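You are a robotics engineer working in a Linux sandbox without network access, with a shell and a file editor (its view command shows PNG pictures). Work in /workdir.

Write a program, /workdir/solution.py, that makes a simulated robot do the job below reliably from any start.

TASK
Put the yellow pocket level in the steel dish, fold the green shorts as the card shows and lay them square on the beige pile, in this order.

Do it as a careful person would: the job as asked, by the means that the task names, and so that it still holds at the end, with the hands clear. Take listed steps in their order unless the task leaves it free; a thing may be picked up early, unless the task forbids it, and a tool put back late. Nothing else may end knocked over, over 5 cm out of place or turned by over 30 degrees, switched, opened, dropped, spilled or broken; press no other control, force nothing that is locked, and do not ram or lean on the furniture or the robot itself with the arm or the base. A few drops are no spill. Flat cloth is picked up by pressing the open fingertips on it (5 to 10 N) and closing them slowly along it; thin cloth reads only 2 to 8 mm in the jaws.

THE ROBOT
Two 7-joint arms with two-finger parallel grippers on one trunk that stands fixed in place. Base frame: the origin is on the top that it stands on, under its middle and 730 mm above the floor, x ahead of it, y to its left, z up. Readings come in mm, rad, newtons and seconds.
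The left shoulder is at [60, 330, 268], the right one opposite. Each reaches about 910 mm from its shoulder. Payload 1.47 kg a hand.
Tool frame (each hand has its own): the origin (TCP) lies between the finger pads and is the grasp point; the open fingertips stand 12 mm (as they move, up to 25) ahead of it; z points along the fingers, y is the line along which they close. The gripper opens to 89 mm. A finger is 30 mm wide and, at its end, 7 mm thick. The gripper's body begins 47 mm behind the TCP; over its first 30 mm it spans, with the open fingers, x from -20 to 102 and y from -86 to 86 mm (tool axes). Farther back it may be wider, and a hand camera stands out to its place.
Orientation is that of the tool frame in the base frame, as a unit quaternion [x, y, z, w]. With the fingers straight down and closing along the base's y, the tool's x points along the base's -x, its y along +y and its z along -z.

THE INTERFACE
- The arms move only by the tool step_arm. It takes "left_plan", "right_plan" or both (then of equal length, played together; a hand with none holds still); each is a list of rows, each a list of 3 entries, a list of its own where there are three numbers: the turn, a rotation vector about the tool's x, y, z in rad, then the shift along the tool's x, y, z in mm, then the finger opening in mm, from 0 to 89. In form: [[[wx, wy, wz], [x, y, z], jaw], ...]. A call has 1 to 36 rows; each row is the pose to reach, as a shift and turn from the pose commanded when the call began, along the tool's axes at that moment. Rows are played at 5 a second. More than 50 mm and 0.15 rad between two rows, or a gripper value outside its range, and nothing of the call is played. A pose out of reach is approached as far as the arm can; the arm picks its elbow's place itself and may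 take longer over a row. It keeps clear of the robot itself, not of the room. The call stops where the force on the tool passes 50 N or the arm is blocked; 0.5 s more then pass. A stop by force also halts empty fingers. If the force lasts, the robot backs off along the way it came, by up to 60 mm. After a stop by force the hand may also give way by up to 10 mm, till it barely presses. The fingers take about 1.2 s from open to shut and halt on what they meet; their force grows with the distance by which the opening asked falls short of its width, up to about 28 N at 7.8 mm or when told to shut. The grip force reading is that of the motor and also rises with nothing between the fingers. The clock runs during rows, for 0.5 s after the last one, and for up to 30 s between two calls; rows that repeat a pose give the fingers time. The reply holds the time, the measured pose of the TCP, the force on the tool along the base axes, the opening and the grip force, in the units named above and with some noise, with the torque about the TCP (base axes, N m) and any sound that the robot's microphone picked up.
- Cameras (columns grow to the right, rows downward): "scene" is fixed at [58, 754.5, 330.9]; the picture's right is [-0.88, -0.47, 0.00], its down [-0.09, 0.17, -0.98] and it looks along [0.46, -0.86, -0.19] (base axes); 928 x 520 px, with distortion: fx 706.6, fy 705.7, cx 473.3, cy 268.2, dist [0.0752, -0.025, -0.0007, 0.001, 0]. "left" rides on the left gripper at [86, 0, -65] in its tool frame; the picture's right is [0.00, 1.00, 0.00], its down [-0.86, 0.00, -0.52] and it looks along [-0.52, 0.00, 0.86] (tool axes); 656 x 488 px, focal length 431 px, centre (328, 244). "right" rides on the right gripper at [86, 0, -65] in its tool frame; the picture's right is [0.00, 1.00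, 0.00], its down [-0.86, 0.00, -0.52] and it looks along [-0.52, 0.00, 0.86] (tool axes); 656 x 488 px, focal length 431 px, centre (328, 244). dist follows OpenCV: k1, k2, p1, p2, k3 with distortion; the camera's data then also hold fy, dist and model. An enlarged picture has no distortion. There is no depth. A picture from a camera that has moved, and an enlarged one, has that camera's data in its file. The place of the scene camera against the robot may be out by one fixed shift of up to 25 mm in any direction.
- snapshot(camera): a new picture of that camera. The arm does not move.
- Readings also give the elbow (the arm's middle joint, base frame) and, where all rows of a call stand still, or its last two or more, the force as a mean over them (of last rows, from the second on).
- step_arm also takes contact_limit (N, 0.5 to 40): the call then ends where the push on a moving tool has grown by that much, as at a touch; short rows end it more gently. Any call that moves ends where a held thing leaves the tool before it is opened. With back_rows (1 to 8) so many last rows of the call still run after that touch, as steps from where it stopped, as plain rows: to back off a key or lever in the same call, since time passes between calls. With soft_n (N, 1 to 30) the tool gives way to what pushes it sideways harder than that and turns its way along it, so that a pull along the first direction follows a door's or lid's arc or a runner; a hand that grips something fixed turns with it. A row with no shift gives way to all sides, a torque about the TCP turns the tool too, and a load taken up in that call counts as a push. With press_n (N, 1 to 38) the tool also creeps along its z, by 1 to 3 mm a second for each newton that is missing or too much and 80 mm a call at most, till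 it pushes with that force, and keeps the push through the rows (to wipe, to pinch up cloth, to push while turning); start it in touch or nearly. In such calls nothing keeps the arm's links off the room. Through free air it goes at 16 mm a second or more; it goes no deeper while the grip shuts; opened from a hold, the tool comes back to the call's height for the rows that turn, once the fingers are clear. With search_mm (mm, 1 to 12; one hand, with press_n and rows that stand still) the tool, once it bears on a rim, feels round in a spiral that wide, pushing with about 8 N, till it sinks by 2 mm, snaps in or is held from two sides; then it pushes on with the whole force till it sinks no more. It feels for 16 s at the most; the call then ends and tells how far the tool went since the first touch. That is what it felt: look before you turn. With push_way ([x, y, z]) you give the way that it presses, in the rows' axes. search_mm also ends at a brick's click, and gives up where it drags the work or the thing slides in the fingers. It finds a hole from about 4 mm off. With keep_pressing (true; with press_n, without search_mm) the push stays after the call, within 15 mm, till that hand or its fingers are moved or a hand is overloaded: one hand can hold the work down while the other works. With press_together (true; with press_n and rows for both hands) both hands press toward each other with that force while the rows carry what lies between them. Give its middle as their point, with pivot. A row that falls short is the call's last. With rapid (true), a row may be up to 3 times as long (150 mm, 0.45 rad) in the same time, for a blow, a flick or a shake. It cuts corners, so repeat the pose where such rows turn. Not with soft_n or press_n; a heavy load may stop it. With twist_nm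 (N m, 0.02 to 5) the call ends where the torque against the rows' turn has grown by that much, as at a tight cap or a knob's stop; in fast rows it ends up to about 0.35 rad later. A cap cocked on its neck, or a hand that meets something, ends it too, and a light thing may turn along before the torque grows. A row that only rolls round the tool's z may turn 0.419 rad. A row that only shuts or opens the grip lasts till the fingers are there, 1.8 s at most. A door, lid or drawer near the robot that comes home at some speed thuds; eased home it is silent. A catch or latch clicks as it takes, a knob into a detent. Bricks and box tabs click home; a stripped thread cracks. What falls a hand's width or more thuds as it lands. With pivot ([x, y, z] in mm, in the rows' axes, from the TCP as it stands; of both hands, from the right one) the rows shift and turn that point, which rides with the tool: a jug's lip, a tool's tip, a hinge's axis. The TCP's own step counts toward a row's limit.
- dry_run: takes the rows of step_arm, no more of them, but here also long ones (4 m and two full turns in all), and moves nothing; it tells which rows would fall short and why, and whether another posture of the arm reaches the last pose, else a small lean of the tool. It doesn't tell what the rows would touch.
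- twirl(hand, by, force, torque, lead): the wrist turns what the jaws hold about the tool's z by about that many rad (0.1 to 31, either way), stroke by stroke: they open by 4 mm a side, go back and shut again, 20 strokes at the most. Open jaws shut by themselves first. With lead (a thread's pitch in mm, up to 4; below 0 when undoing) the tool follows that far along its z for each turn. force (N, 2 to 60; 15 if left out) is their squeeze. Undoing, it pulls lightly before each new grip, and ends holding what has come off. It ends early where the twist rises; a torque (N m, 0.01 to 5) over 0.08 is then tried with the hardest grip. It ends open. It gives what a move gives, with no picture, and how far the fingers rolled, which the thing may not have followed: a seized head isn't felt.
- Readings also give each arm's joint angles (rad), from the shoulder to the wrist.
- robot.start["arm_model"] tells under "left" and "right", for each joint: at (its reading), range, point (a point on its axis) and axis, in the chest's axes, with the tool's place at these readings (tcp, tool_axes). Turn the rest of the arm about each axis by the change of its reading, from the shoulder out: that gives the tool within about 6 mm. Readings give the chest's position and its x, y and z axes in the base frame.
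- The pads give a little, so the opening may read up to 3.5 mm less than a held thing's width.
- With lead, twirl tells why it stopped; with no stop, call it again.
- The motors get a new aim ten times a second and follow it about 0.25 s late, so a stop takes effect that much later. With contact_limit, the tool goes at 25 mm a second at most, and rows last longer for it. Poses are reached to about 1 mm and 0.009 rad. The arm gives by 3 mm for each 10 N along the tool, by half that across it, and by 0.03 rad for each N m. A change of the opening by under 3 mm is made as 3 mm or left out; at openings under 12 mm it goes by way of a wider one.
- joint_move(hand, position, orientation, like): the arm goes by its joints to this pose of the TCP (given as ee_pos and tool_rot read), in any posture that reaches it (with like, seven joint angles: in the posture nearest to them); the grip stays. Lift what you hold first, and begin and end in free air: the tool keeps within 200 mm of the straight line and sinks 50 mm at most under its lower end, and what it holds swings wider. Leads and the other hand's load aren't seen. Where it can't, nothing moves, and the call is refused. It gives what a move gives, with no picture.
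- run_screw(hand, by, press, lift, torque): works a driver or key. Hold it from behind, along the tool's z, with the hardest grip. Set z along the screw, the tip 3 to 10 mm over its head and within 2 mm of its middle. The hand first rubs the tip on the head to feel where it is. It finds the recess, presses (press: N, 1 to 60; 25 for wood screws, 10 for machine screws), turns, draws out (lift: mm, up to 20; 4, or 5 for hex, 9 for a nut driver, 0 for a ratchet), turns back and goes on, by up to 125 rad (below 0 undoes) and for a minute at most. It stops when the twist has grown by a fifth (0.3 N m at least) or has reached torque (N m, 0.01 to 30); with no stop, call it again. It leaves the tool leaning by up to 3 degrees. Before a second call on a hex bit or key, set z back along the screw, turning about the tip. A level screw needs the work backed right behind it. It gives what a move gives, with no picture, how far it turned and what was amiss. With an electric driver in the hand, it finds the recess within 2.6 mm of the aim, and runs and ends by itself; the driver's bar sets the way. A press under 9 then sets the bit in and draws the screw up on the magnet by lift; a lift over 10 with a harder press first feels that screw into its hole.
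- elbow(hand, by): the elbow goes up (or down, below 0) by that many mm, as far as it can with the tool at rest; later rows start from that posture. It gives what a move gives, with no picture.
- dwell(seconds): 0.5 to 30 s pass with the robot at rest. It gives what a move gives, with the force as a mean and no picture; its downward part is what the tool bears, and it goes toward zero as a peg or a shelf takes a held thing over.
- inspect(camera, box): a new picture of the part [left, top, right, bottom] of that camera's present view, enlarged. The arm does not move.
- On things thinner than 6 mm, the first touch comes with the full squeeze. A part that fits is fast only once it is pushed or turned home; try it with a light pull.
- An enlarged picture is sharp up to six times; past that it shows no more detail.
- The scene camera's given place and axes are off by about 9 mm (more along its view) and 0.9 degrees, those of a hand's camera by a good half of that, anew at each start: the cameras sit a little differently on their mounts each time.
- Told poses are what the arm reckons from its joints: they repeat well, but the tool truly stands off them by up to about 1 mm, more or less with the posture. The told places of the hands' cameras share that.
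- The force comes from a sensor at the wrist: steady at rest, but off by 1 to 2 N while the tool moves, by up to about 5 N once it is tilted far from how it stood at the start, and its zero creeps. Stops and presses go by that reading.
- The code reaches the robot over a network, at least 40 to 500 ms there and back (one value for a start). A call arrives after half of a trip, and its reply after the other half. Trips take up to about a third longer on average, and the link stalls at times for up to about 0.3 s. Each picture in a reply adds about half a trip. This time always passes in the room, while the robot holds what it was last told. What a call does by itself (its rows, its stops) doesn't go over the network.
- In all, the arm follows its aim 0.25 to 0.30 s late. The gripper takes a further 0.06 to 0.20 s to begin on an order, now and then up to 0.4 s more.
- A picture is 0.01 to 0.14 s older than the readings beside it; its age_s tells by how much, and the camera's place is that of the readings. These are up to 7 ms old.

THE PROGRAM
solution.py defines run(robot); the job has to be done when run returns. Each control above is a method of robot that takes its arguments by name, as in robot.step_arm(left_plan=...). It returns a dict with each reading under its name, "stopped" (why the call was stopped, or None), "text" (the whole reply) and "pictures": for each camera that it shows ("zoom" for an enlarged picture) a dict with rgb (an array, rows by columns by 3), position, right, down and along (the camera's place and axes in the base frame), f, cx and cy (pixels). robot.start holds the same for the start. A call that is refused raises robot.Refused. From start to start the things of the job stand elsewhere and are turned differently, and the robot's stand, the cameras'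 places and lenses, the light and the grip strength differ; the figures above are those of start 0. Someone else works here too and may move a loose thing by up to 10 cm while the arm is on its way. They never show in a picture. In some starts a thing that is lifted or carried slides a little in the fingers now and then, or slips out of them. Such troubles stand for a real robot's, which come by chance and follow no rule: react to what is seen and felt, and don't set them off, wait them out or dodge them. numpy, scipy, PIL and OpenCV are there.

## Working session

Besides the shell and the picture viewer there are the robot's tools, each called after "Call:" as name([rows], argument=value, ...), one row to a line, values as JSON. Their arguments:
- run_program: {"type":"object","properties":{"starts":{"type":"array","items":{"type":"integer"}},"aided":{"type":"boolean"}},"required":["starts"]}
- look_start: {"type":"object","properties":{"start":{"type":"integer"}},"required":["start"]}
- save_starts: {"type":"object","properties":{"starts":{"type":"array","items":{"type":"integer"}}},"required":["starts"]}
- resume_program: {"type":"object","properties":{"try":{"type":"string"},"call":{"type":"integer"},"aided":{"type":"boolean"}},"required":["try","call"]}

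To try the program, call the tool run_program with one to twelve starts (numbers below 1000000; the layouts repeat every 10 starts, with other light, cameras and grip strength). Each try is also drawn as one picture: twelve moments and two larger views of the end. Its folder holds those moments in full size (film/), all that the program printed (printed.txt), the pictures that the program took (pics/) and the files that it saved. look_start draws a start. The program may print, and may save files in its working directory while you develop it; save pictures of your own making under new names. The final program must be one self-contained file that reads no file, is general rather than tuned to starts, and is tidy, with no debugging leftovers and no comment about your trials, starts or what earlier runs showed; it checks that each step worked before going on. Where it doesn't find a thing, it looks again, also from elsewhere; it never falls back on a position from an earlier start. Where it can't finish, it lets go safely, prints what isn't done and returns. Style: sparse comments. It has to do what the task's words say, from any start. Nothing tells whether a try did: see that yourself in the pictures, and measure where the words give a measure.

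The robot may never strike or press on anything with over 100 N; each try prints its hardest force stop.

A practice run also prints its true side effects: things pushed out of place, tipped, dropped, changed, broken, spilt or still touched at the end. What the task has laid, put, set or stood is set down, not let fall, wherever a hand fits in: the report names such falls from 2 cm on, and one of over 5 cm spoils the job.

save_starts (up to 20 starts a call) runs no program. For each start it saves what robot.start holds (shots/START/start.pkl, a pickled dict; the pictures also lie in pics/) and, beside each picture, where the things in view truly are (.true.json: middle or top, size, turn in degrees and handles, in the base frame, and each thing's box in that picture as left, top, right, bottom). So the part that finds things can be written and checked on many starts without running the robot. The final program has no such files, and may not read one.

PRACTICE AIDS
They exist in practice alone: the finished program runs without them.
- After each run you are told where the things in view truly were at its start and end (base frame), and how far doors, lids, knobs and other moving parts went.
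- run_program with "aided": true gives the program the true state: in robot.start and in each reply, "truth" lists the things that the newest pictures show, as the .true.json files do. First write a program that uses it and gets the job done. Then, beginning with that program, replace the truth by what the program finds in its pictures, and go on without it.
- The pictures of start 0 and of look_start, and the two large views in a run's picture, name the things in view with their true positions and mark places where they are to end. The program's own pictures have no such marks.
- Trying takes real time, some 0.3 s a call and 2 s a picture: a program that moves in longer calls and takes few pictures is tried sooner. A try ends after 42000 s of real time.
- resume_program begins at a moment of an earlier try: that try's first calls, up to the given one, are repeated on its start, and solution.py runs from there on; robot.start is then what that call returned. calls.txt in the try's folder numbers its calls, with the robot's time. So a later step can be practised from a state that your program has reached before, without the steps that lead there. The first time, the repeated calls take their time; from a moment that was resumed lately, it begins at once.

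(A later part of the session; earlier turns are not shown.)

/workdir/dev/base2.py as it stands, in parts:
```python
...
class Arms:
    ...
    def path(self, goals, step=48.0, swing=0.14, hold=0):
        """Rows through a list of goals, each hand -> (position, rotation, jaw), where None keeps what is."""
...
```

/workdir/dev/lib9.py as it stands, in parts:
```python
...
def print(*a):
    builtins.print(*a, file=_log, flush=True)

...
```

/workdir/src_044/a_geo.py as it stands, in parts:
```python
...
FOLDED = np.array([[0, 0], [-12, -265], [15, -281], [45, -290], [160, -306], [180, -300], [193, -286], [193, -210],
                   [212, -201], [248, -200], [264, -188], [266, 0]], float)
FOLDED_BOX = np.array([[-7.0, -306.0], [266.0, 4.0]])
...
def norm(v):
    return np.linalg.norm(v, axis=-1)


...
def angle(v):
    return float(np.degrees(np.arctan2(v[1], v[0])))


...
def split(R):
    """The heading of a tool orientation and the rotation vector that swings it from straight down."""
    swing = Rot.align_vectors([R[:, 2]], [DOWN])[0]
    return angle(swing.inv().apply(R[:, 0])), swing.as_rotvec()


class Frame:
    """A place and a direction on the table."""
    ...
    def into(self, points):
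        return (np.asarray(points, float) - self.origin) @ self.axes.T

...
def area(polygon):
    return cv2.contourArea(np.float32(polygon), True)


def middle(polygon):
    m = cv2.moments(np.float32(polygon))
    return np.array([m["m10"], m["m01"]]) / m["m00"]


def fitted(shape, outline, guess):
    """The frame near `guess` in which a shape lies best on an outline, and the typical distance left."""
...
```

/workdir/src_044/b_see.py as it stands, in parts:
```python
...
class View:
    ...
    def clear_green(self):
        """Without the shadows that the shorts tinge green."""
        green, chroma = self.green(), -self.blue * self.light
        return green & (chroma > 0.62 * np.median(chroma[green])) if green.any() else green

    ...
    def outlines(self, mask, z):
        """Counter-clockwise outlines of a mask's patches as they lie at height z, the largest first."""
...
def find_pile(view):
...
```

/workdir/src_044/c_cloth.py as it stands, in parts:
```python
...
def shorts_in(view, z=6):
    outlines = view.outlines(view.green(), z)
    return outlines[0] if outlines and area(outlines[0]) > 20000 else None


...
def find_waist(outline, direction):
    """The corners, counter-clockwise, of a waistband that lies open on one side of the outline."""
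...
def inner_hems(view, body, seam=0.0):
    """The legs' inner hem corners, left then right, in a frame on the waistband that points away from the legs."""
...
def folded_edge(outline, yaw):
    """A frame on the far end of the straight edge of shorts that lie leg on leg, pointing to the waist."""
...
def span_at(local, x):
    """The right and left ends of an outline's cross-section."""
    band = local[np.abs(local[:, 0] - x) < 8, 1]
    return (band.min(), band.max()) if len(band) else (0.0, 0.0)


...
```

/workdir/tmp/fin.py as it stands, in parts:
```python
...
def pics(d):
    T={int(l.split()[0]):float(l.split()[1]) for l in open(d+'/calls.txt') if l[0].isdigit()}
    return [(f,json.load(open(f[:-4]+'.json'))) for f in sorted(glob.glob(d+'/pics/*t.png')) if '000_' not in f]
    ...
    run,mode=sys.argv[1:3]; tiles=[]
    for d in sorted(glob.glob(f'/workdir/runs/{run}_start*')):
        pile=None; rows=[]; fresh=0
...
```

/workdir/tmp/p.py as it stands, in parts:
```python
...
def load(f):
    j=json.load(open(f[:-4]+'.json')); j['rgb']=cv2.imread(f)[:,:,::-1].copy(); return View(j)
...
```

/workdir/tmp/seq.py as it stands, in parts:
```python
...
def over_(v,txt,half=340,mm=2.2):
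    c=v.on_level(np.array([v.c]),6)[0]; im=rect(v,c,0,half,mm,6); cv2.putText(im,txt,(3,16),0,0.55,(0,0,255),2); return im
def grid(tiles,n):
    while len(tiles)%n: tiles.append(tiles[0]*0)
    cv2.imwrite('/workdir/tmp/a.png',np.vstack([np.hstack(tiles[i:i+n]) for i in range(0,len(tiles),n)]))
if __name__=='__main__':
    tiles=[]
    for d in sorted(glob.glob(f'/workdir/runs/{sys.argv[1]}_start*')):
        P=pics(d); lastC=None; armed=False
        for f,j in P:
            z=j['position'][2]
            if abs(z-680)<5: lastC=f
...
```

View /workdir/tmp/a.png

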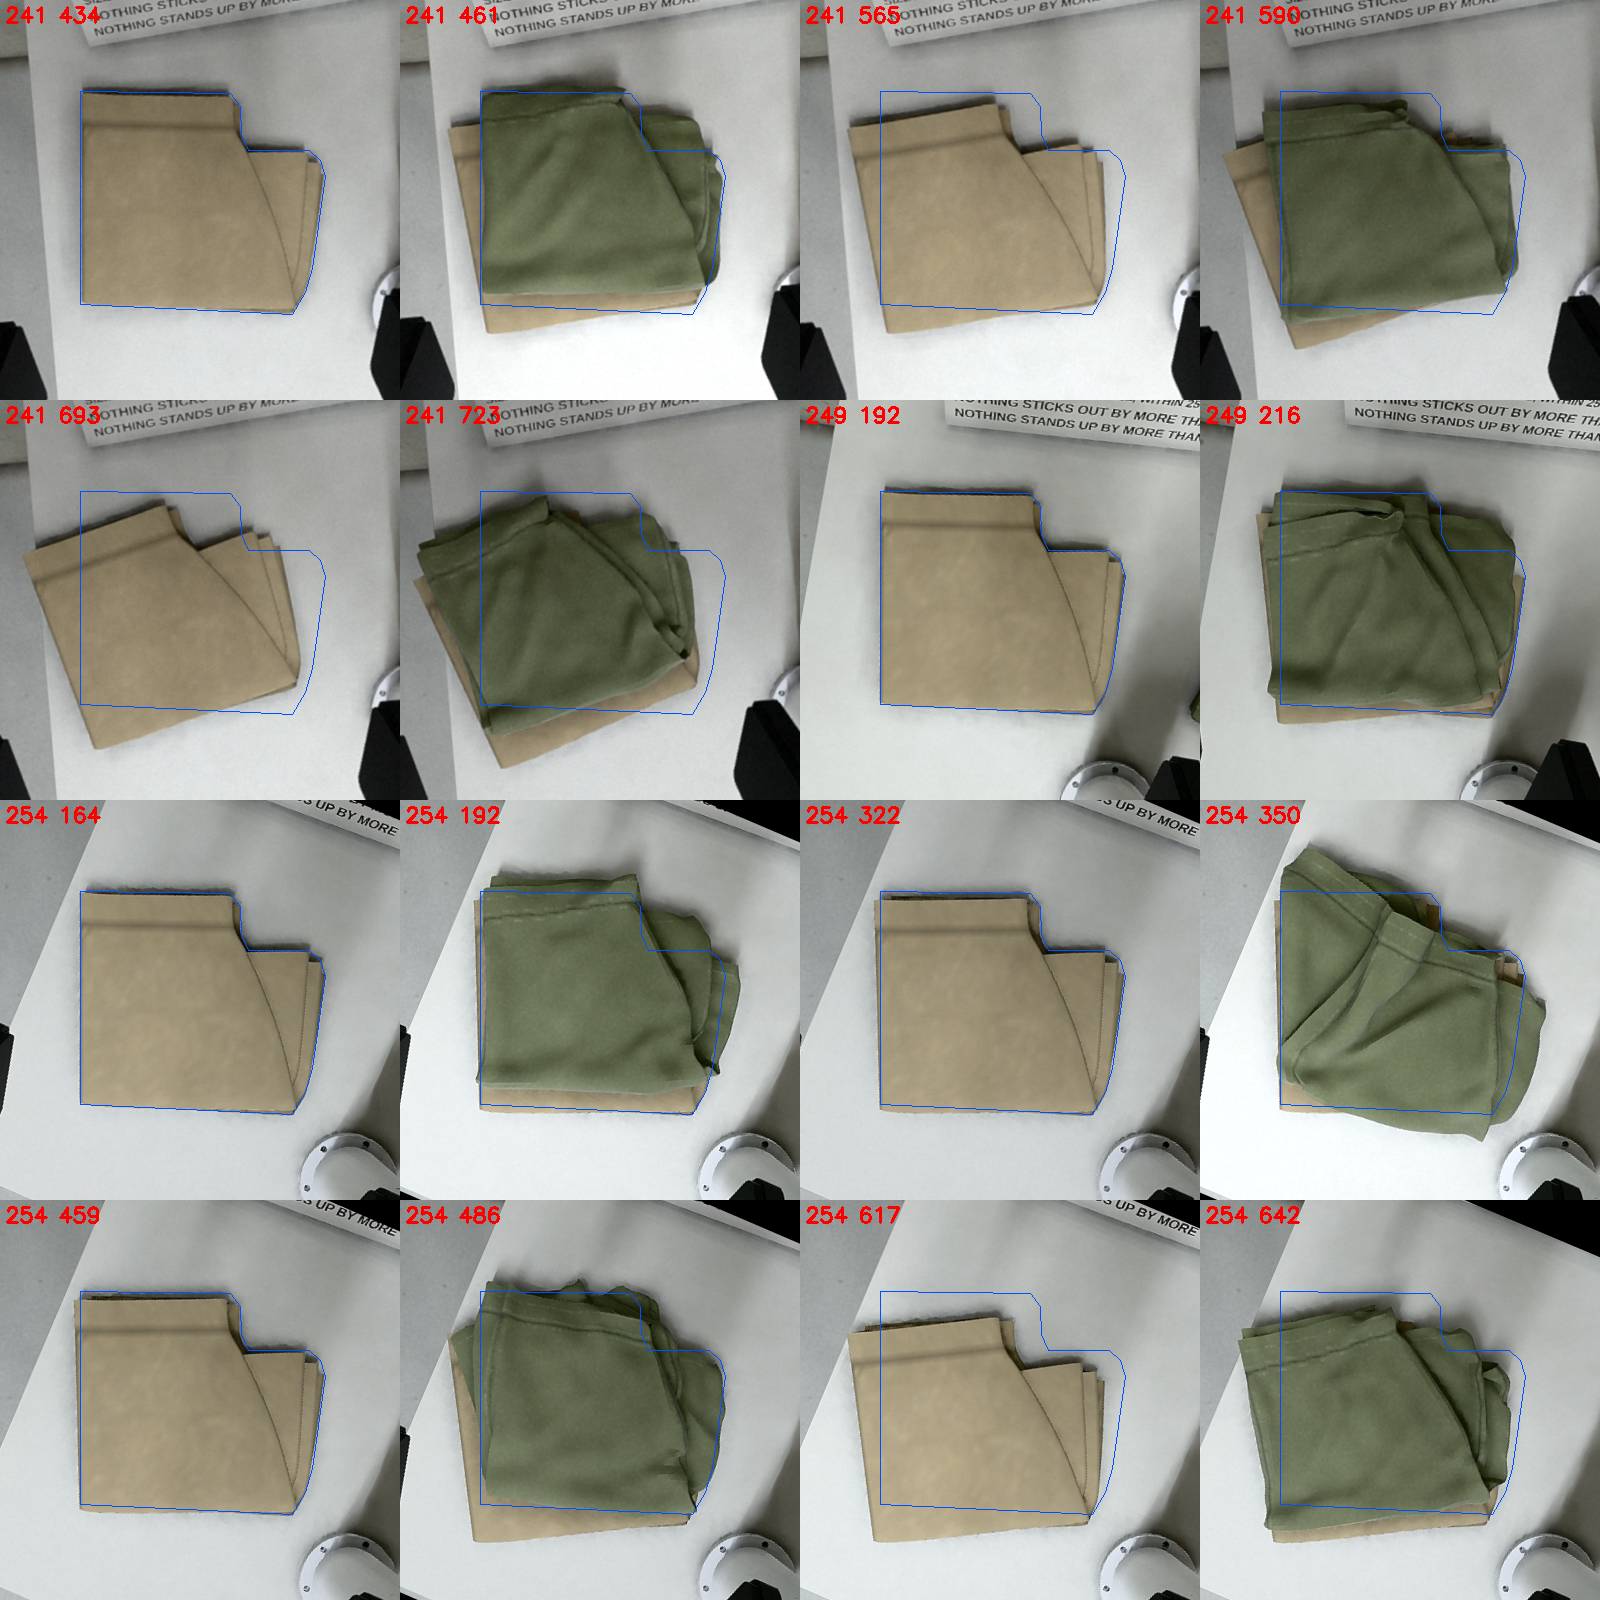

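```bash
cd /workdir && cat > tmp/cs.py <<'EOF'
exec(open('/workdir/tmp/seq.py').read().split("if __name__=='__main__':\n    tiles=[]\n    for d in sorted(glob.glob(f'/workdir/runs/{sys.argv[1]}_start*')):\n        P")[0])
import pickle
rows=[]
for run in ('039','041','043','044'):
  for d in sorted(glob.glob(f'/workdir/runs/{run}_start*')):
    P=pics(d); lastC=None; armed=False; pile=None; cur=None
    for f,j in P:
        z=j['position'][2]
        if abs(z-680)<5: lastC=f
        if 'left' in f[-9:] and abs(z-590)<5:
            armed=True; pile=find_pile(load(f)) or pile; continue
        if armed and abs(z-620)<5:
            armed=False; v=load(f); o=shorts_in(v,8)
            if o is None: continue
            e=folded_edge(o,-10 if middle(o)[1]>-100 else -45); l=e.into(o)
            L,W,(hem,ins),hip=-l[:,0].min(),-span_at(l,-275)[0],span_at(l,-400),span_at(l,-150)[0]
            vc=load(lastC); oc=shorts_in(vc,6); w=next(filter(None,(find_waist(oc,a) for a in (0,-35,35))),None)
            s='no waist'
            if w:
                b=Frame((w[0].point+w[1].point)/2,angle(w[1].point-w[0].point)-90); lc=b.into(oc); h=inner_hems(vc,b)
                s='A %.0f ww %.0f '%(area(oc)/1000,norm(w[1].point-w[0].point))+' '.join('%4.0f/%3.0f'%span_at(lc,x) for x in (-60,-200,-330))+(' hems %.0f %.0f gap %.0f mid %.0f'%(h[0,0],h[1,0],h[0,1]-h[1,1],h[:,1].mean()) if h is not None else '')
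            cur=[f'{run} {d[-3:]} {os.path.basename(f)[:3]} C {s} | D L %.0f W %.0f A %.0f hip %.0f hem %.0f ins %.0f wa %.0f'%(L,W,area(o)/1000,hip,hem,ins,span_at(l,-30)[0]),'']; rows.append(cur)
        elif 'left' in f[-9:] and abs(z-558)<7 and pile and cur and not cur[1]:
            v=load(f); o=v.outlines(v.clear_green(),44)
            if not o: continue
            o=o[0]; l=pile.into(o); fr,miss=fitted(FOLDED,o,pile)
            cur[1]=' | F %.0f %.0f m %.1f'%(*(np.ptp(l,axis=0)-np.ptp(FOLDED_BOX,axis=0)),miss)
for r in rows: print(*r)
EOF
python3 tmp/cs.py 2>&1 | tail -70
```

```text
039 180 167 C A 172 ww 347 -199/182 -238/196 -239/200 hems -438 -432 gap 76 mid 18 | D L 486 W 280 A 123 hip -256 hem -303 ins -10 wa -197  | F 4 1 m 5.1
039 181 169 C A 214 ww 369 -208/202 -256/259 -281/283 hems -458 -452 gap 64 mid 2 | D L 473 W 271 A 116 hip -247 hem -287 ins -13 wa -193  | F 9 14 m 5.1
039 182 204 C A 216 ww 363 -212/212 -249/262 -271/287 hems -448 -442 gap 54 mid 1 | D L 483 W 268 A 116 hip -243 hem -285 ins -8 wa -185  | F 11 -25 m 7.1
039 183 166 C A 219 ww 376 -210/216 -254/274 -271/300 hems -444 -446 gap 66 mid 23 | D L 482 W 271 A 115 hip -242 hem -281 ins -6 wa -189  | F 35 27 m 10.9
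039 184 246 C A 205 ww 379 -191/222 -220/276 -237/302 hems -450 -444 gap 86 mid 5 | D L 484 W 273 A 119 hip -248 hem -286 ins -4 wa -188  | F 7 22 m 6.0
039 185 168 C A 212 ww 372 -201/225 -240/283 -247/305 hems -440 -442 gap 82 mid 35 | D L 479 W 266 A 114 hip -245 hem -273 ins -9 wa -192  | F 20 11 m 5.0
039 186 183 C A 206 ww 370 -212/206 -253/262 -276/287 hems -438 -436 gap 60 mid 14 | D L 465 W 280 A 118 hip -248 hem -297 ins -1 wa -197  | F -5 12 m 6.9
039 187 169 C A 223 ww 374 -204/212 -257/261 -290/276 hems -460 -458 gap 58 mid -3 | D L 481 W 264 A 118 hip -240 hem -288 ins -10 wa -188  | F -1 -18 m 5.6
039 189 235 C A 219 ww 352 -206/211 -246/266 -263/285 hems -464 -450 gap 54 mid 17 | D L 487 W 275 A 123 hip -250 hem -298 ins -13 wa -181  | F 13 1 m 6.0
039 194 168 C A 217 ww 380 -213/215 -257/265 -273/290 hems -448 -442 gap 64 mid 16 | D L 480 W 272 A 121 hip -251 hem -290 ins -7 wa -198  | F 32 17 m 6.0
039 196 167 C A 183 ww 362 -197/192 -231/212 -250/225 hems -418 -430 gap 60 mid 44 | D L 469 W 257 A 109 hip -237 hem -270 ins -9 wa -186  | F -6 -22 m 7.6
041 200 167 C A 203 ww 351 -208/214 -237/257 -225/292 hems -422 -434 gap 62 mid 23 | D L 479 W 264 A 113 hip -246 hem -271 ins -2 wa -183  | F 0 -13 m 5.8
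041 202 185 C A 212 ww 379 -213/220 -247/269 -268/284 hems -436 -442 gap 72 mid 28 | D L 478 W 269 A 116 hip -247 hem -279 ins -5 wa -190  | F -2 -34 m 10.7
041 203 172 C A 219 ww 366 -200/221 -245/278 -264/298 hems -456 -454 gap 62 mid 25 | D L 486 W 269 A 118 hip -241 hem -287 ins -6 wa -186  | F 3 -19 m 7.5
041 204 173 C A 194 ww 380 -213/192 -259/206 -271/217 hems -446 -440 gap 58 mid 11 | D L 496 W 256 A 115 hip -239 hem -264 ins 11 wa -196  | F 4 4 m 4.4
041 205 186 C A 208 ww 370 -206/206 -249/262 -269/288 hems -444 -440 gap 80 mid 8 | D L 463 W 259 A 110 hip -239 hem -271 ins -4 wa -189  | F -3 -26 m 12.2
041 206 167 C A 209 ww 370 -206/214 -249/268 -269/294 hems -432 -442 gap 66 mid 23 | D L 471 W 272 A 115 hip -243 hem -288 ins -3 wa -188  | F 2 13 m 6.1
041 207 170 C A 220 ww 361 -210/204 -263/262 -296/290 hems -442 -458 gap 72 mid 4 | D L 489 W 273 A 122 hip -252 hem -288 ins -3 wa -198  | F -2 -15 m 5.4
041 208 168 C A 203 ww 359 -207/208 -239/262 -232/282 hems -440 -436 gap 50 mid 29 | D L 475 W 272 A 117 hip -253 hem -289 ins -11 wa -196  | F 2 9 m 3.8
041 209 166 C A 219 ww 381 -210/222 -256/265 -268/300 hems -448 -442 gap 56 mid 18 | D L 478 W 278 A 122 hip -254 hem -301 ins -11 wa -197  | F 2 2 m 6.3
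041 214 166 C A 175 ww 306 -183/164 -232/168 -258/173 hems -478 -452 gap 36 mid 24 | D L 470 W 232 A 104 hip -208 hem -255 ins 22 wa -160 
041 216 256 C A 205 ww 362 -214/196 -276/235 -303/257 hems -456 -428 gap 76 mid -28 | D L 500 W 239 A 114 hip -249 hem -235 ins 42 wa -193 
043 220 170 C A 183 ww 359 -205/199 -248/207 -247/226 hems -434 -446 gap 68 mid 12 | D L 469 W 271 A 114 hip -245 hem -293 ins -16 wa -188  | F -3 -10 m 5.4
043 221 167 C A 228 ww 352 -220/210 -262/273 -285/295 hems -456 -460 gap 70 mid 11 | D L 502 W 268 A 121 hip -250 hem -281 ins -5 wa -200  | F -2 14 m 5.5
043 222 167 C A 202 ww 366 -216/187 -258/204 -285/219 hems -452 -466 gap 84 mid 4 | D L 499 W 281 A 126 hip -256 hem -301 ins -14 wa -200  | F 27 39 m 9.1
043 223 164 C A 211 ww 309 -187/215 -242/273 -264/287 hems -456 -450 gap 60 mid 14 | D L 483 W 274 A 116 hip -241 hem -288 ins -7 wa -204  | F -3 -12 m 7.1
043 224 165 C A 190 ww 362 -206/202 -253/212 -274/219 hems -442 -444 gap 66 mid 15 | D L 484 W 285 A 121 hip -256 hem -298 ins -8 wa -198  | F 17 19 m 7.6
043 225 164 C A 213 ww 374 -206/222 -244/270 -261/299 hems -436 -442 gap 64 mid 22 | D L 480 W 266 A 113 hip -242 hem -280 ins -7 wa -190  | F 2 -5 m 6.5
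043 226 171 C A 202 ww 369 -207/206 -242/262 -261/279 hems -440 -440 gap 72 mid 14 | D L 477 W 252 A 109 hip -235 hem -261 ins 4 wa -189  | F -2 -5 m 6.9
043 227 165 C A 217 ww 376 -215/217 -255/270 -274/293 hems -446 -446 gap 56 mid 16 | D L 486 W 273 A 121 hip -245 hem -289 ins -3 wa -198  | F -1 -10 m 5.8
043 229 167 C A 227 ww 385 -221/204 -267/262 -290/290 hems -466 -456 gap 62 mid -1 | D L 490 W 279 A 125 hip -251 hem -298 ins -9 wa -197  | F -3 0 m 7.4
043 232 175 C A 214 ww 357 -209/214 -255/264 -276/292 hems -456 -446 gap 56 mid 10 | D L 478 W 279 A 118 hip -245 hem -298 ins -8 wa -192  | F 3 -9 m 4.1
043 233 168 C A 199 ww 373 -205/192 -247/214 -273/230 hems -450 -448 gap 68 mid 26 | D L 479 W 267 A 116 hip -236 hem -291 ins -11 wa -185  | F 6 -15 m 7.6
044 240 184 C A 208 ww 342 -201/207 -245/235 -260/250 hems -440 -458 gap 14 mid -5 | D L 486 W 275 A 120 hip -245 hem -298 ins -10 wa -188  | F -6 7 m 5.4
044 241 171 C A 205 ww 359 -212/219 -253/262 -275/278 hems -434 -434 gap 72 mid 12 | D L 507 W 222 A 108 hip -215 hem -220 ins 46 wa -181 
044 241 281 C A 194 ww 335 -204/203 -237/247 -250/253 hems -442 -406 gap 40 mid -30 | D L 490 W 234 A 105 hip -223 hem -238 ins 20 wa -183 
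044 241 437 C A 210 ww 336 -207/210 -260/256 -282/273 hems -440 -432 gap 56 mid -6 | D L 474 W 276 A 112 hip -238 hem -291 ins -16 wa -178  | F -20 -18 m 9.4
044 241 567 C A 216 ww 361 -217/223 -262/270 -279/297 hems -428 -434 gap 76 mid 6 | D L 475 W 271 A 115 hip -242 hem -287 ins -11 wa -177  | F -3 -4 m 8.2
044 241 695 C A 212 ww 331 -202/223 -253/268 -286/286 hems -442 -436 gap 70 mid -13 | D L 476 W 259 A 111 hip -242 hem -273 ins -7 wa -184  | F -11 -6 m 7.3
044 242 166 C A 191 ww 378 -208/195 -246/218 -258/235 hems -434 -442 gap 64 mid 32 | D L 477 W 270 A 119 hip -247 hem -288 ins 1 wa -196  | F -4 -7 m 6.6
044 243 169 C A 192 ww 362 -211/200 -238/237 -249/258 hems -428 -408 gap 16 mid -16 | D L 479 W 249 A 108 hip -228 hem -265 ins 3 wa -186 
044 243 275 C A 213 ww 378 -206/212 -246/273 -262/303 hems -444 -446 gap 78 mid 27 | D L 471 W 261 A 112 hip -236 hem -276 ins -5 wa -186  | F -7 -10 m 7.8
044 244 156 C A 209 ww 368 -206/213 -236/268 -257/300 hems -532 -432 gap 28 mid 10 | D L 501 W 218 A 107 hip -218 hem -229 ins 29 wa -184 
044 244 282 C A 211 ww 373 -215/206 -265/258 -281/285 hems -386 -436 gap 42 mid -15 | D L 470 W 270 A 117 hip -249 hem -293 ins -14 wa -193  | F -9 11 m 6.6
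044 245 180 C A 216 ww 372 -208/218 -245/273 -266/300 hems -446 -440 gap 68 mid 16 | D L 503 W 351 A 129 hip -278 hem -238 ins 10 wa -204 
044 245 354 C A 208 ww 333 -210/201 -250/257 -260/285 hems -442 -448 gap 84 mid 10 | D L 469 W 283 A 117 hip -255 hem -293 ins -25 wa -203  | F -9 23 m 6.9
044 245 629 C A 213 ww 353 -212/210 -253/259 -267/294 hems -448 -440 gap 62 mid 11 | D L 476 W 280 A 119 hip -254 hem -289 ins -12 wa -197  | F -8 -1 m 5.0
044 246 165 C A 217 ww 368 -201/216 -250/270 -269/301 hems -450 -454 gap 62 mid 19 | D L 478 W 269 A 119 hip -246 hem -291 ins -4 wa -194  | F -3 20 m 5.8
044 246 387 C A 195 ww 296 -173/197 -215/258 -224/290 hems -440 -442 gap 52 mid 38 | D L 498 W 257 A 119 hip -247 hem -275 ins 13 wa -218  | F 13 2 m 6.5
044 247 168 C A 224 ww 353 -207/210 -253/269 -305/295 hems -464 -464 gap 86 mid 5 | D L 479 W 275 A 120 hip -249 hem -292 ins -10 wa -192  | F -3 7 m 4.7
044 248 173 C A 167 ww 321 -181/185 -221/192 -221/194 hems -442 -434 gap 52 mid 28 | D L 478 W 256 A 109 hip -238 hem -266 ins -4 wa -179  | F 33 4 m 9.0
044 248 307 C A 203 ww 358 -204/210 -218/257 -227/280 hems -452 -446 gap 62 mid -7 | D L 478 W 276 A 120 hip -256 hem -288 ins -9 wa -203  | F -4 -18 m 5.6
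044 249 194 C A 195 ww 330 -191/199 -241/233 -262/242 hems -430 -438 gap 38 mid 9 | D L 501 W 265 A 117 hip -245 hem -268 ins 2 wa -197  | F -9 -5 m 6.7
044 254 167 C A 210 ww 366 -207/208 -251/259 -273/283 hems -448 -444 gap 70 mid 15 | D L 484 W 267 A 118 hip -247 hem -288 ins -3 wa -192  | F -6 9 m 6.7
044 254 324 C A 215 ww 377 -219/203 -263/255 -277/276 hems -456 -444 gap 70 mid -27 | D L 484 W 260 A 116 hip -235 hem -275 ins -1 wa -182  | F 83 16 m 11.6
044 254 461 C A 206 ww 363 -219/198 -256/246 -244/265 hems -454 -444 gap 62 mid -23 | D L 485 W 262 A 117 hip -236 hem -279 ins 6 wa -182  | F 16 19 m 7.1
044 254 619 C A 209 ww 375 -205/211 -252/267 -263/293 hems -448 -444 gap 90 mid -3 | D L 480 W 272 A 119 hip -247 hem -294 ins -15 wa -193  | F -12 10 m 6.4
044 258 254 C A 192 ww 344 -201/202 -226/244 -222/264 hems -450 -448 gap 64 mid -16 | D L 477 W 259 A 110 hip -232 hem -270 ins -7 wa -181  | F 12 -12 m 6.6
```

```bash
cd /workdir && sed -n 60,142p src/a_geo.py; cat src/b_see.py
```

```text
def perp(v):
    return np.array([-v[1], v[0]])


def angle(v):
    return float(np.degrees(np.arctan2(v[1], v[0])))


def way(deg):
    return np.array([np.cos(np.radians(deg)), np.sin(np.radians(deg))])


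def at(xy, z):
    return np.array([xy[0], xy[1], z], float)


def turn(axis, deg):
    return Rot.from_euler(axis, deg, degrees=True).as_matrix()


def tool(heading):
    """Fingers straight down, with the camera on the `heading` side."""
    return turn("z", heading) @ np.diag([1.0, -1.0, -1.0])


def swung(R, toward, deg):
    """R with the fingertips swung toward a level direction."""
    return Rot.from_rotvec(np.radians(deg) * at(-perp(unit(toward)), 0)).as_matrix() @ R


def split(R):
    """The heading of a tool orientation and the rotation vector that swings it from straight down."""
    swing = Rot.align_vectors([R[:, 2]], [DOWN])[0]
    return angle(swing.inv().apply(R[:, 0])), swing.as_rotvec()


class Frame:
    """A place and a direction on the table."""

    def __init__(self, origin, yaw):
        self.origin, self.yaw = np.array(origin[:2], float), float(yaw)
        self.axes = np.array([way(yaw), way(yaw + 90)])

    def out(self, local):
        return self.origin + np.asarray(local, float) @ self.axes

    def into(self, points):
        return (np.asarray(points, float) - self.origin) @ self.axes.T

    def beyond(self, points, size):
        """Signed distance of points from a box of that size centred here."""
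        q = np.abs(self.into(points)) - np.asarray(size)[:2] / 2
        return norm(np.maximum(q, 0)) + np.minimum(q.max(-1), 0)


def resampled(polygon, step=2.0):
    ring = np.vstack([polygon, polygon[:1]])
    s = np.r_[0, np.cumsum(norm(np.diff(ring, axis=0)))]
    t = np.arange(0, s[-1], step)
    return np.stack([np.interp(t, s, ring[:, k]) for k in (0, 1)], 1)


def area(polygon):
    return cv2.contourArea(np.float32(polygon), True)


def middle(polygon):
    m = cv2.moments(np.float32(polygon))
    return np.array([m["m10"], m["m01"]]) / m["m00"]


def fitted(shape, outline, guess):
    """The frame near `guess` in which a shape lies best on an outline, and the typical distance left."""
    tree, points = cKDTree(outline), resampled(shape, 6.0)

    def miss(p):
        return tree.query(Frame(p[:2], p[2]).out(points))[0]

    fit = least_squares(miss, [*guess.origin, guess.yaw], loss="soft_l1", f_scale=3.0, x_scale=[1, 1, 0.3], max_nfev=60)
    return Frame(fit.x[:2], fit.x[2]), float(np.mean(fit.fun))


# Pictures

class View:
    """A hand camera's picture, with its colours taken relative to the bare table."""

    def __init__(self, picture, shift=(0, 0), tints=()):
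        self.rgb = np.asarray(picture["rgb"])
        self.R = np.array([picture["right"], picture["down"], picture["along"]], float)
        self.pos = picture["position"] + np.asarray(shift) @ self.R[:2]
        self.f = float(picture["f"])
        self.c = np.array([picture["cx"], picture["cy"]], float) - 0.5
        im = cv2.GaussianBlur(self.rgb.astype(np.float32), (0, 0), 1.0) + 6
        red, blue, light = np.log(im[..., 0] / im[..., 1]), np.log(im[..., 2] / im[..., 1]), im.mean(-1)
        plain = (np.abs(red) < 0.25) & (np.abs(blue) < 0.25) & (light < 250)
        if plain.sum() < 500:
            plain[:] = True
        plain &= light >= np.percentile(light[plain], 60)
        self.tint = np.median(red[plain]), np.median(blue[plain])
        tint = np.median([*tints, self.tint], axis=0)
        self.red, self.blue = red - tint[0], blue - tint[1]
        self.light = light / np.median(light[plain])

    def green(self):
        shade = np.clip(-self.blue - 0.4, 0, 1)
        return ((-self.red - 0.4 * self.blue > 0.1) & (self.red < 0.06 * shade - 0.005) & (self.blue < -0.09)
                & (self.light > 0.2 + 0.12 * self.blue))

    def clear_green(self):
        """Without the shadows that the shorts tinge green."""
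        green, chroma = self.green(), -self.blue * self.light
        return green & (chroma > 0.62 * np.median(chroma[green])) if green.any() else green

    def beige(self):
        return (self.red > 0.03) & (self.blue < -0.1) & (self.blue > -0.75) & (self.light > 0.25)

    def yellow(self):
        return (self.blue < -0.75) & (self.light > 0.3) & ((self.red > 0.03) | (self.light > 0.45))

    def pixel(self, points):
        q = (np.asarray(points, float) - self.pos) @ self.R.T
        return q[..., :2] / np.maximum(q[..., 2:], 1e-3) * self.f + self.c

    def shows(self, points, z, margin=4):
        px = self.pixel(np.c_[points, np.full(len(points), z)])
        return (px > margin).all(1) & (px < np.array(self.rgb.shape[1::-1]) - 1 - margin).all(1)

    def ray(self, px):
        d = (np.asarray(px, float) - self.c) / self.f
        return np.concatenate([d, np.ones_like(d[..., :1])], -1) @ self.R

    def on_level(self, px, z):
        d = self.ray(px)
        return (self.pos + d * (z - self.pos[2]) / np.minimum(d[..., 2:], -0.1))[..., :2]

    def from_above(self, image, grid, z):
        px = self.pixel(np.dstack([grid, np.full(grid.shape[:2], z)])).astype(np.float32)
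        return cv2.remap(image.astype(np.float32), px[..., 0], px[..., 1], cv2.INTER_LINEAR, borderMode=cv2.BORDER_REPLICATE)

    def outlines(self, mask, z):
        """Counter-clockwise outlines of a mask's patches as they lie at height z, the largest first."""
        mask = cv2.morphologyEx(mask.astype(np.uint8), cv2.MORPH_OPEN, np.ones((3, 3)))
        mask = cv2.morphologyEx(mask, cv2.MORPH_CLOSE, np.ones((5, 5)))
        found = []
        for contour in cv2.findContours(mask, cv2.RETR_EXTERNAL, cv2.CHAIN_APPROX_NONE)[0]:
            if cv2.contourArea(contour) > 60:
                outline = resampled(self.on_level(contour[:, 0], z))
                found.append(outline if area(outline) > 0 else outline[::-1])
        return sorted(found, key=area, reverse=True)


def grid_about(centre, half, step):
    s = np.arange(-half, half + step / 2, step)
    return np.asarray(centre[:2]) + np.dstack(np.meshgrid(s, s))


def find_level(view):
    strong = view.yellow()
    if strong.sum() < 60:
        return None
    lit = view.light > 0.55 * np.percentile(view.light[strong], 90)
    glossy = (view.red > 0.05) & (view.blue < -0.3)
    for mask in ((strong | glossy) & lit, strong & lit):
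        labels = cv2.connectedComponents(cv2.morphologyEx(mask.astype(np.uint8), cv2.MORPH_CLOSE, np.ones((7, 7))))[1]
        seeded = np.flatnonzero(np.bincount(labels[strong & lit & (view.red < 0.22)]) > 40)
        for outline in view.outlines(np.isin(labels, seeded[seeded > 0]), LEVEL[2] * 0.6):
            centre, size, yaw = cv2.minAreaRect(np.float32(outline))
            if 62 < max(size) < 118 and 11 < min(size) < 52 and centre[0] > -50 and view.shows(outline, LEVEL[2] * 0.6).all():
                return Frame(centre, yaw if size[0] > size[1] else yaw + 90)
    return None


def find_dish(view, centre, half):
    """The rectangle of the dish's size whose four sides stand out most from a plain surround."""
    step = 2.0
    grid = grid_about(centre, half + 100, step)
    grey = cv2.GaussianBlur(view.from_above(np.log(view.light), grid, DISH[2]), (0, 0), 0.8)
    slope = np.dstack([cv2.Sobel(grey, cv2.CV_32F, 1, 0), cv2.Sobel(grey, cv2.CV_32F, 0, 1)]) / 8
    slope *= view.shows(grid.reshape(-1, 2), DISH[2]).reshape(grey.shape + (1,))
    tinted = view.from_above(view.green() | view.beige(), grid, DISH[2])
    around = grid_about((0, 0), 100, step)

    def mean_over(image, where):
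        return cv2.matchTemplate(np.float32(image), np.float32(where / where.sum()), cv2.TM_CCORR)

    best = 0.0, None
    for yaw in range(0, 180, 5):
        frame = Frame((0, 0), yaw)
        local, off = frame.into(around), frame.beyond(around, DISH)
        sides = []
        for k in (0, 1):
            across = np.minimum(np.abs(slope @ frame.axes[k]), 0.2)
            for sign in (1, -1):
                side = (np.abs(sign * local[..., k] - DISH[k] / 2 + 1) < 4) & (np.abs(local[..., 1 - k]) < DISH[1 - k] / 2 - 12)
                sides.append(mean_over(across, side))
        score = np.prod(np.maximum(sides, 1e-4), axis=0) ** 0.25
        score -= mean_over(np.minimum(norm(slope), 0.2), (off > 14) & (off < 26)) + 0.1 * mean_over(tinted, off < 0)
        r, c = np.unravel_index(np.argmax(score), score.shape)
        if score[r, c] > best[0]:
            best = score[r, c], Frame(grid[r + len(around) // 2, c + len(around) // 2], yaw)
    log("   dish score %.3f" % best[0])  #dev
    return best[1] if best[0] > 0.07 and norm(best[1].origin) > 110 else None


def find_pile(view):
    for outline in view.outlines(view.beige(), PILE_TOP)[:3]:
        if not 45000 < area(outline) < 90000:
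            continue
        guesses = [Frame(middle(outline) - Frame((0, 0), yaw).out(middle(FOLDED)), yaw) for yaw in range(0, 360, 45)]
        frame, miss = min((fitted(FOLDED, outline, guess) for guess in guesses), key=lambda fit: fit[1])
        log("   pile miss %.1f" % miss)  #dev
        if miss < 9:
            return Frame(frame.origin, wrap(frame.yaw))
    return None


def find_card(views):
    """The footprint of the leaning card, from its lines of print."""
    rays = []
    for view in views:
        light = view.rgb.astype(np.float32).mean(-1) + 6
        paper = cv2.morphologyEx(light, cv2.MORPH_CLOSE, np.ones((1, 9)))
        tinted = cv2.dilate((view.blue < -0.2).astype(np.uint8), np.ones((9, 9))) > 0
        white, depth = (paper * view.light > 0.4 * light) & ~tinted, 1 - light / paper
        ink = white & (depth > max(0.1, 6 * np.median(depth[white]) if white.any() else 0))
        dense = cv2.blur(ink.astype(np.float32), (31, 25)) > 0.08
        count, labels = cv2.connectedComponents(dense.astype(np.uint8))
        for label in range(1, count):
            px = np.argwhere(ink & (labels == label))[:, ::-1]
            if len(px) > 600 and np.ptp(view.on_level(px, 0), axis=0).max() > 210 and view.on_level(px, 0)[:, 0].min() > 300:
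                rays.append((view, px))
    if not rays:
        return None
    view, px = max(rays, key=lambda found: len(found[1]))
    low = view.on_level(px, 15)
    rays = [(view, px) for view, px in rays if abs(np.median(view.on_level(px, 15)[:, 1]) - np.median(low[:, 1])) < 0.7 * CARD[1]]
    yaw = max(np.arange(-30, 30, 0.5), key=lambda a: (np.histogram(low @ way(a), np.arange(0, 1200, 3))[0] ** 2).sum())
    front = np.percentile(low @ way(yaw), 1) - 15
    normal, along = at(way(yaw), -CARD_LEAN), []
    for view, px in rays:
        d = view.ray(px)
        along.append((view.pos + d * ((front - view.pos @ normal) / (d @ normal))[:, None])[:, :2] @ way(yaw + 90))
    right = min(np.percentile(a, 0.5) for a in along) - 25
    return Frame(Frame((0, 0), yaw).out(np.array([front, right]) + CARD / 2), yaw)
```

```bash
cd /workdir && cat > tmp/cv.py <<'EOF'
exec(open('/workdir/tmp/seq.py').read().split("if __name__=='__main__':\n    tiles=[]\n    for d in sorted(glob.glob(f'/workdir/runs/{sys.argv[1]}_start*')):\n        P")[0])
tiles=[]
for run,s,n in eval(sys.argv[1]):
    d=f'/workdir/runs/{run}_start{s}'; P=pics(d)
    k=[i for i,(f,j) in enumerate(P) if os.path.basename(f)[:3]=='%03d'%n][0]
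    c=[f for f,j in P[:k] if abs(j['position'][2]-680)<5][-1]
    F=[f for f,j in P[k:k+3] if abs(j['position'][2]-558)<7]
    tiles+=[over_(load(c),f'{s} C {os.path.basename(c)[:3]}',330,2.0),over_(load(P[k][0]),f'{s} D {n}',330,2.0)]
    tiles.append(over_(load(F[0]),'F',248,1.5)[:330,:330] if F else tiles[0]*0)
grid(tiles,6)
EOF
python3 tmp/cv.py "[('044',254,324),('044',254,461),('044',258,254),('041',216,256),('044',244,156),('044',244,282),('044',241,171),('043',222,167),('039',183,166),('039',194,168)]"
```

```text
(no output)
```

View /workdir/tmp/a.png

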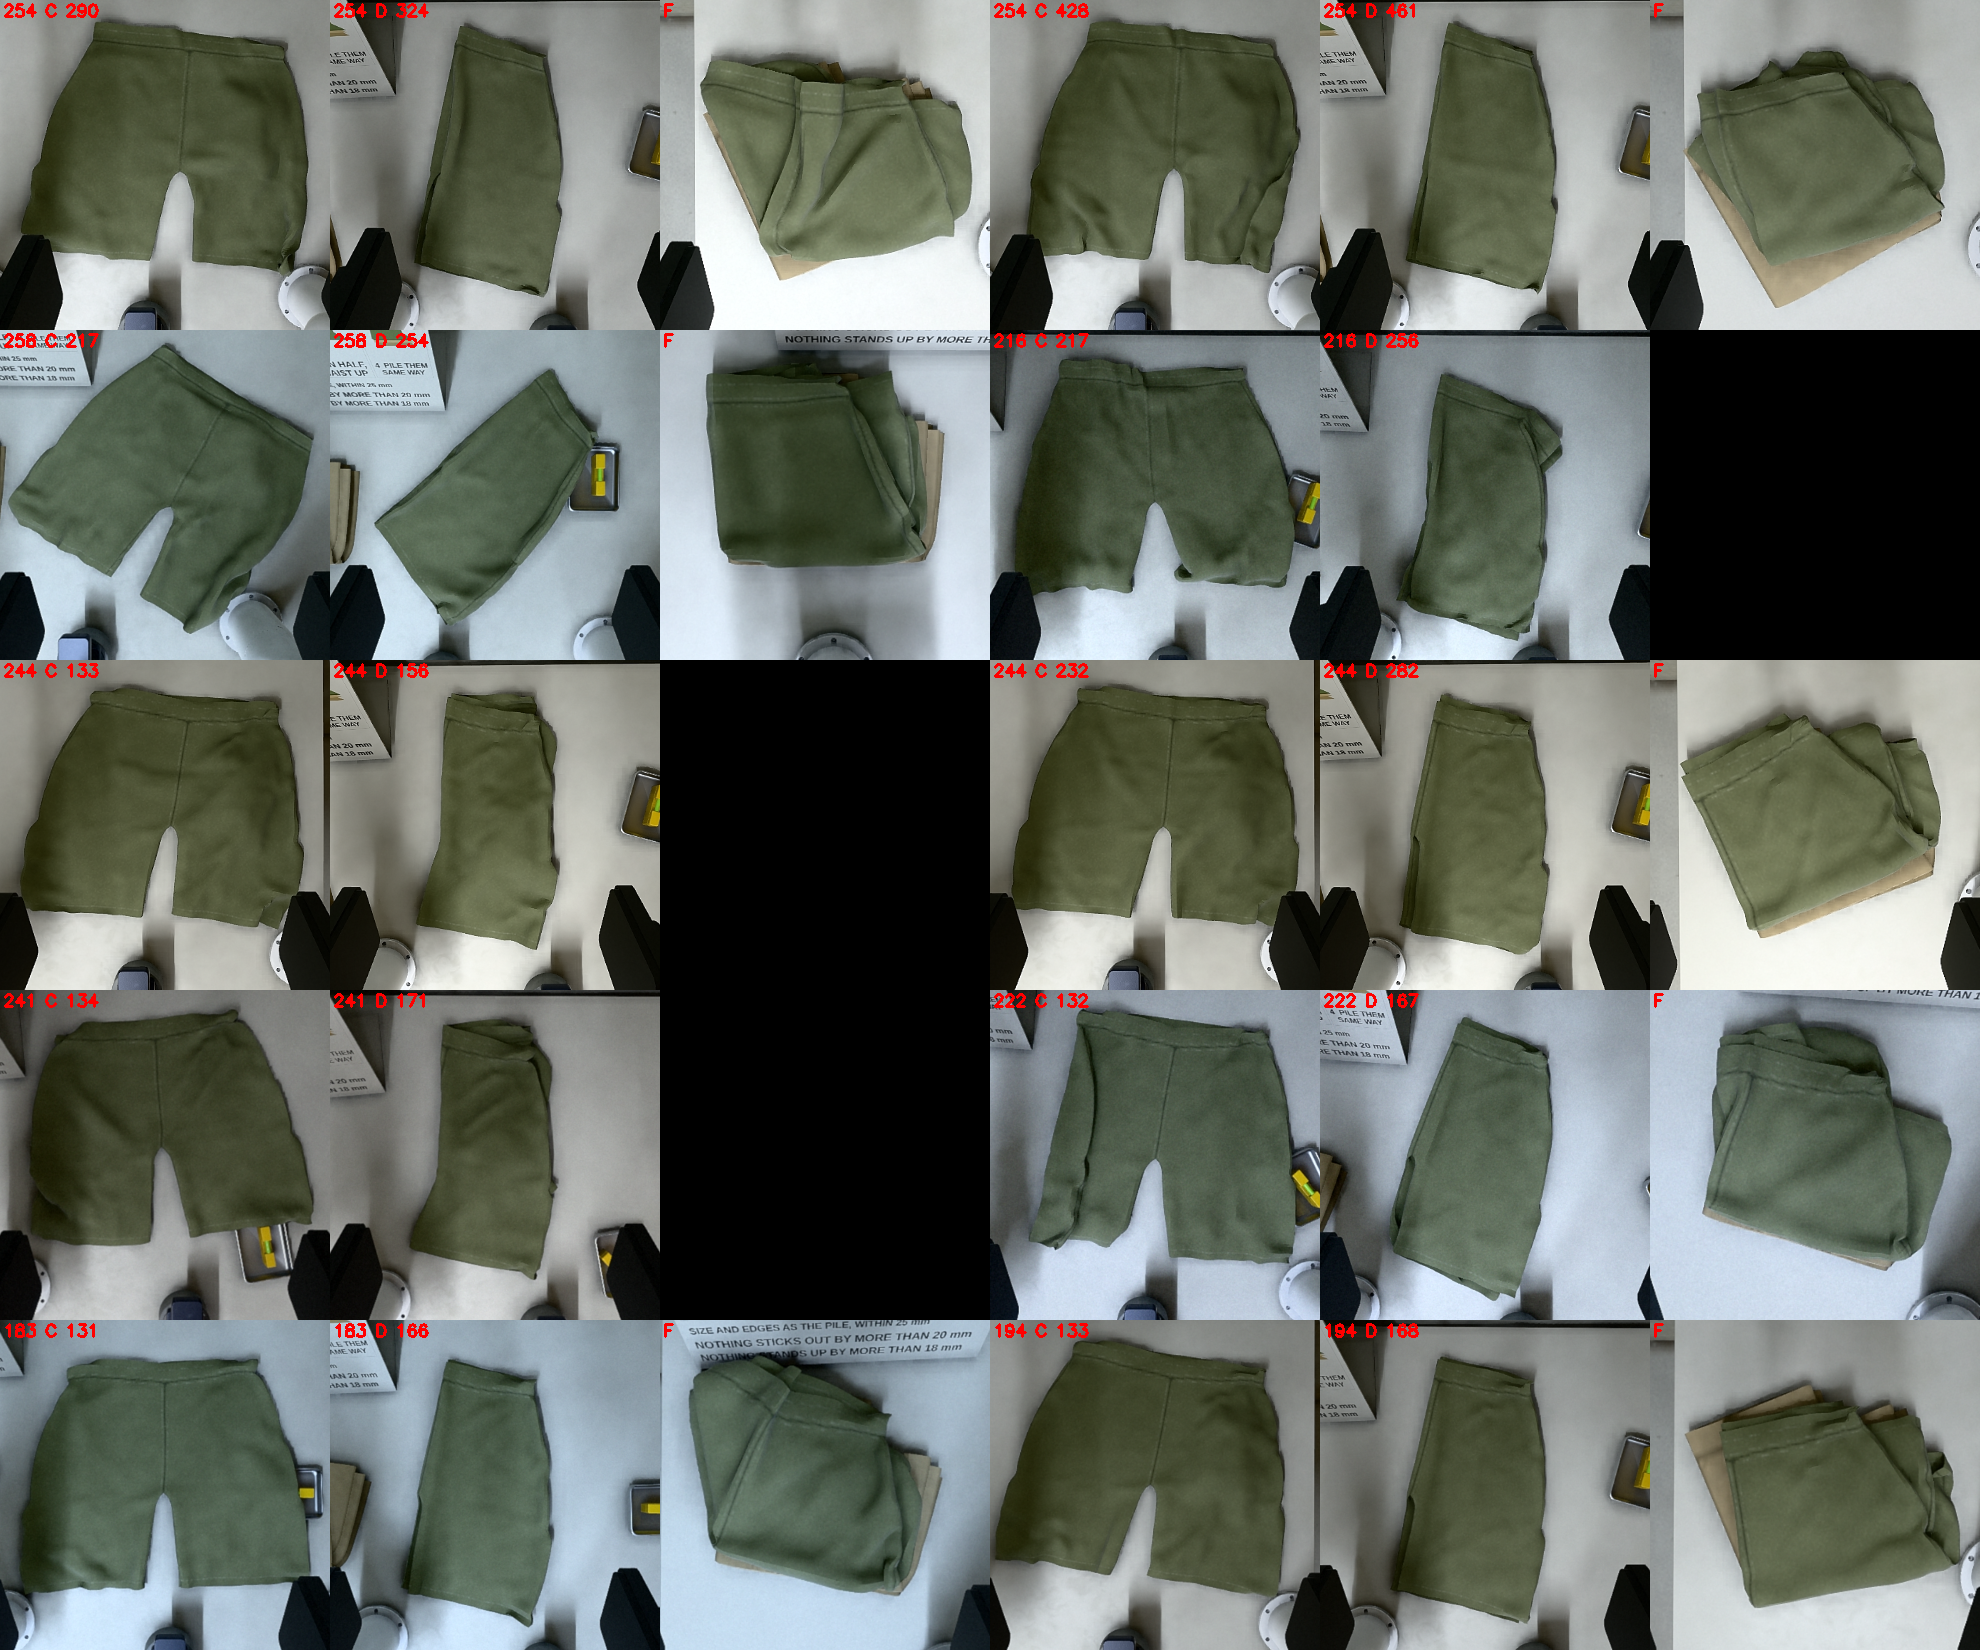

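```bash
cd /workdir && cat tmp/p.py | head -40; for a in "244 133 156" "244 232 282" "241 134 171" "247 131 168"; do set -- $a; echo == $1; awk -v a=$2 -v b=$3 '$1>=a && $1<=b {printf "%s:%s:%s ", $1,$2,substr($4,1,4)}' runs/044_start$1/calls.txt; echo; done
```

```text
log=print; V={}
import sys,json,glob,time
exec(open('/workdir/src/a_geo.py').read()); exec(open('/workdir/src/b_see.py').read()); exec(open('/workdir/src/c_cloth.py').read())
np.set_printoptions(precision=1,suppress=True,linewidth=200)
def load(f):
    j=json.load(open(f[:-4]+'.json')); j['rgb']=cv2.imread(f)[:,:,::-1].copy(); return View(j)
def survey(k):
    return [load(f) for f in sorted(glob.glob(f'/workdir/runs/010_start{20+k}/pics/0*t.png')) if '000_' not in f]
def truth(k):
    T={}
    for t in json.load(open(f'/workdir/runs/010_start{20+k}/truth.json')):
        for e in t or []:
            if 'centre' in e or e['name'] not in T: T.setdefault(e['name'],e); T[e['name']]=e if 'centre' in e else T[e['name']]
    return T
def rect(view, centre, theta, half, mm, z=8.0):
    s = np.arange(half, -half, -mm)
    U, V = np.meshgrid(s, s, indexing="ij")
    P = np.array(centre[:2]) + U[..., None] * way(theta) + V[..., None] * way(theta + 90)
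    px = view.pixel(np.dstack([P, np.full_like(U, z)])).astype(np.float32)
    return cv2.remap(view.rgb, px[..., 0], px[..., 1], cv2.INTER_LINEAR)[:,:,::-1].copy()
def fs(f): return 'None' if f is None else '(%.0f,%.0f,%.1f)'%(*f.origin,f.yaw)
== 244
133:277.8:snap 134:279.9:step 135:311.9:step 136:312.5:dry_ 137:318.6:step 138:324.3:step 139:327.6:join 140:328.0:snap 141:331.8:join 142:333.2:step 143:333.6:dry_ 144:334.0:snap 145:335.9:step 146:337.4:step 147:338.9:step 148:344.0:step 149:344.7:dry_ 150:348.9:step 151:350.6:step 152:355.0:step 153:357.3:step 154:359.0:step 155:362.8:join 156:363.2:snap 
== 244
232:518.8:step 233:522.6:step 234:525.6:step 235:527.5:step 236:531.4:join 237:535.5:join 238:535.9:snap 239:542.8:join 240:543.2:snap 241:545.3:join 242:548.8:join 243:551.0:step 244:551.4:dry_ 245:552.7:step 246:554.2:step 247:555.8:step 248:561.3:step 249:564.0:step 250:564.4:dry_ 251:568.9:step 252:572.2:step 253:575.9:step 254:577.0:step 255:579.5:step 256:581.6:step 257:583.9:step 258:586.0:step 259:587.7:step 260:590.7:join 261:594.7:join 262:595.0:snap 263:597.6:join 264:599.1:step 265:599.5:dry_ 266:601.4:step 267:602.8:step 268:605.3:step 269:606.6:step 270:609.1:step 271:610.4:step 272:613.1:step 273:614.5:step 274:617.2:step 275:618.5:step 276:620.6:step 277:622.0:step 278:623.5:step 279:625.8:join 280:626.1:snap 281:628.9:join 282:631.2:join 
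== 241
134:243.5:step 135:246.3:join 136:249.8:join 137:250.0:snap 138:256.4:join 139:256.5:snap 140:258.2:step 141:259.3:step 142:259.4:snap 143:262.6:join 144:263.9:step 145:264.0:dry_ 146:264.1:snap 147:268.8:step 148:273.7:step 149:286.9:step 150:287.2:dry_ 151:295.1:step 152:295.9:step 153:299.0:join 154:299.1:snap 155:302.2:join 156:303.4:step 157:303.5:dry_ 158:303.6:snap 159:305.0:step 160:306.2:step 161:310.5:step 162:310.9:dry_ 163:314.7:step 164:316.2:step 165:320.4:step 166:322.3:step 167:323.6:step 168:327.0:join 169:327.1:snap 170:329.3:join 171:330.6:step 
== 247
131:262.7:step 132:264.5:step 133:267.6:join 134:270.8:join 135:271.1:snap 136:277.3:join 137:277.6:snap 138:279.8:join 139:283.1:join 140:285.4:step 141:285.7:dry_ 142:286.9:step 143:288.4:step 144:289.9:step 145:295.1:step 146:297.8:step 147:298.1:dry_ 148:302.3:step 149:305.6:step 150:308.0:step 151:309.1:step 152:311.1:step 153:313.8:step 154:316.0:step 155:318.7:join 156:321.9:join 157:322.1:snap 158:325.0:join 159:327.3:step 160:327.6:dry_ 161:329.4:step 162:330.6:step 163:333.1:step 164:334.3:step 165:336.8:step 166:338.0:step 167:340.7:step 168:341.9:step 
```

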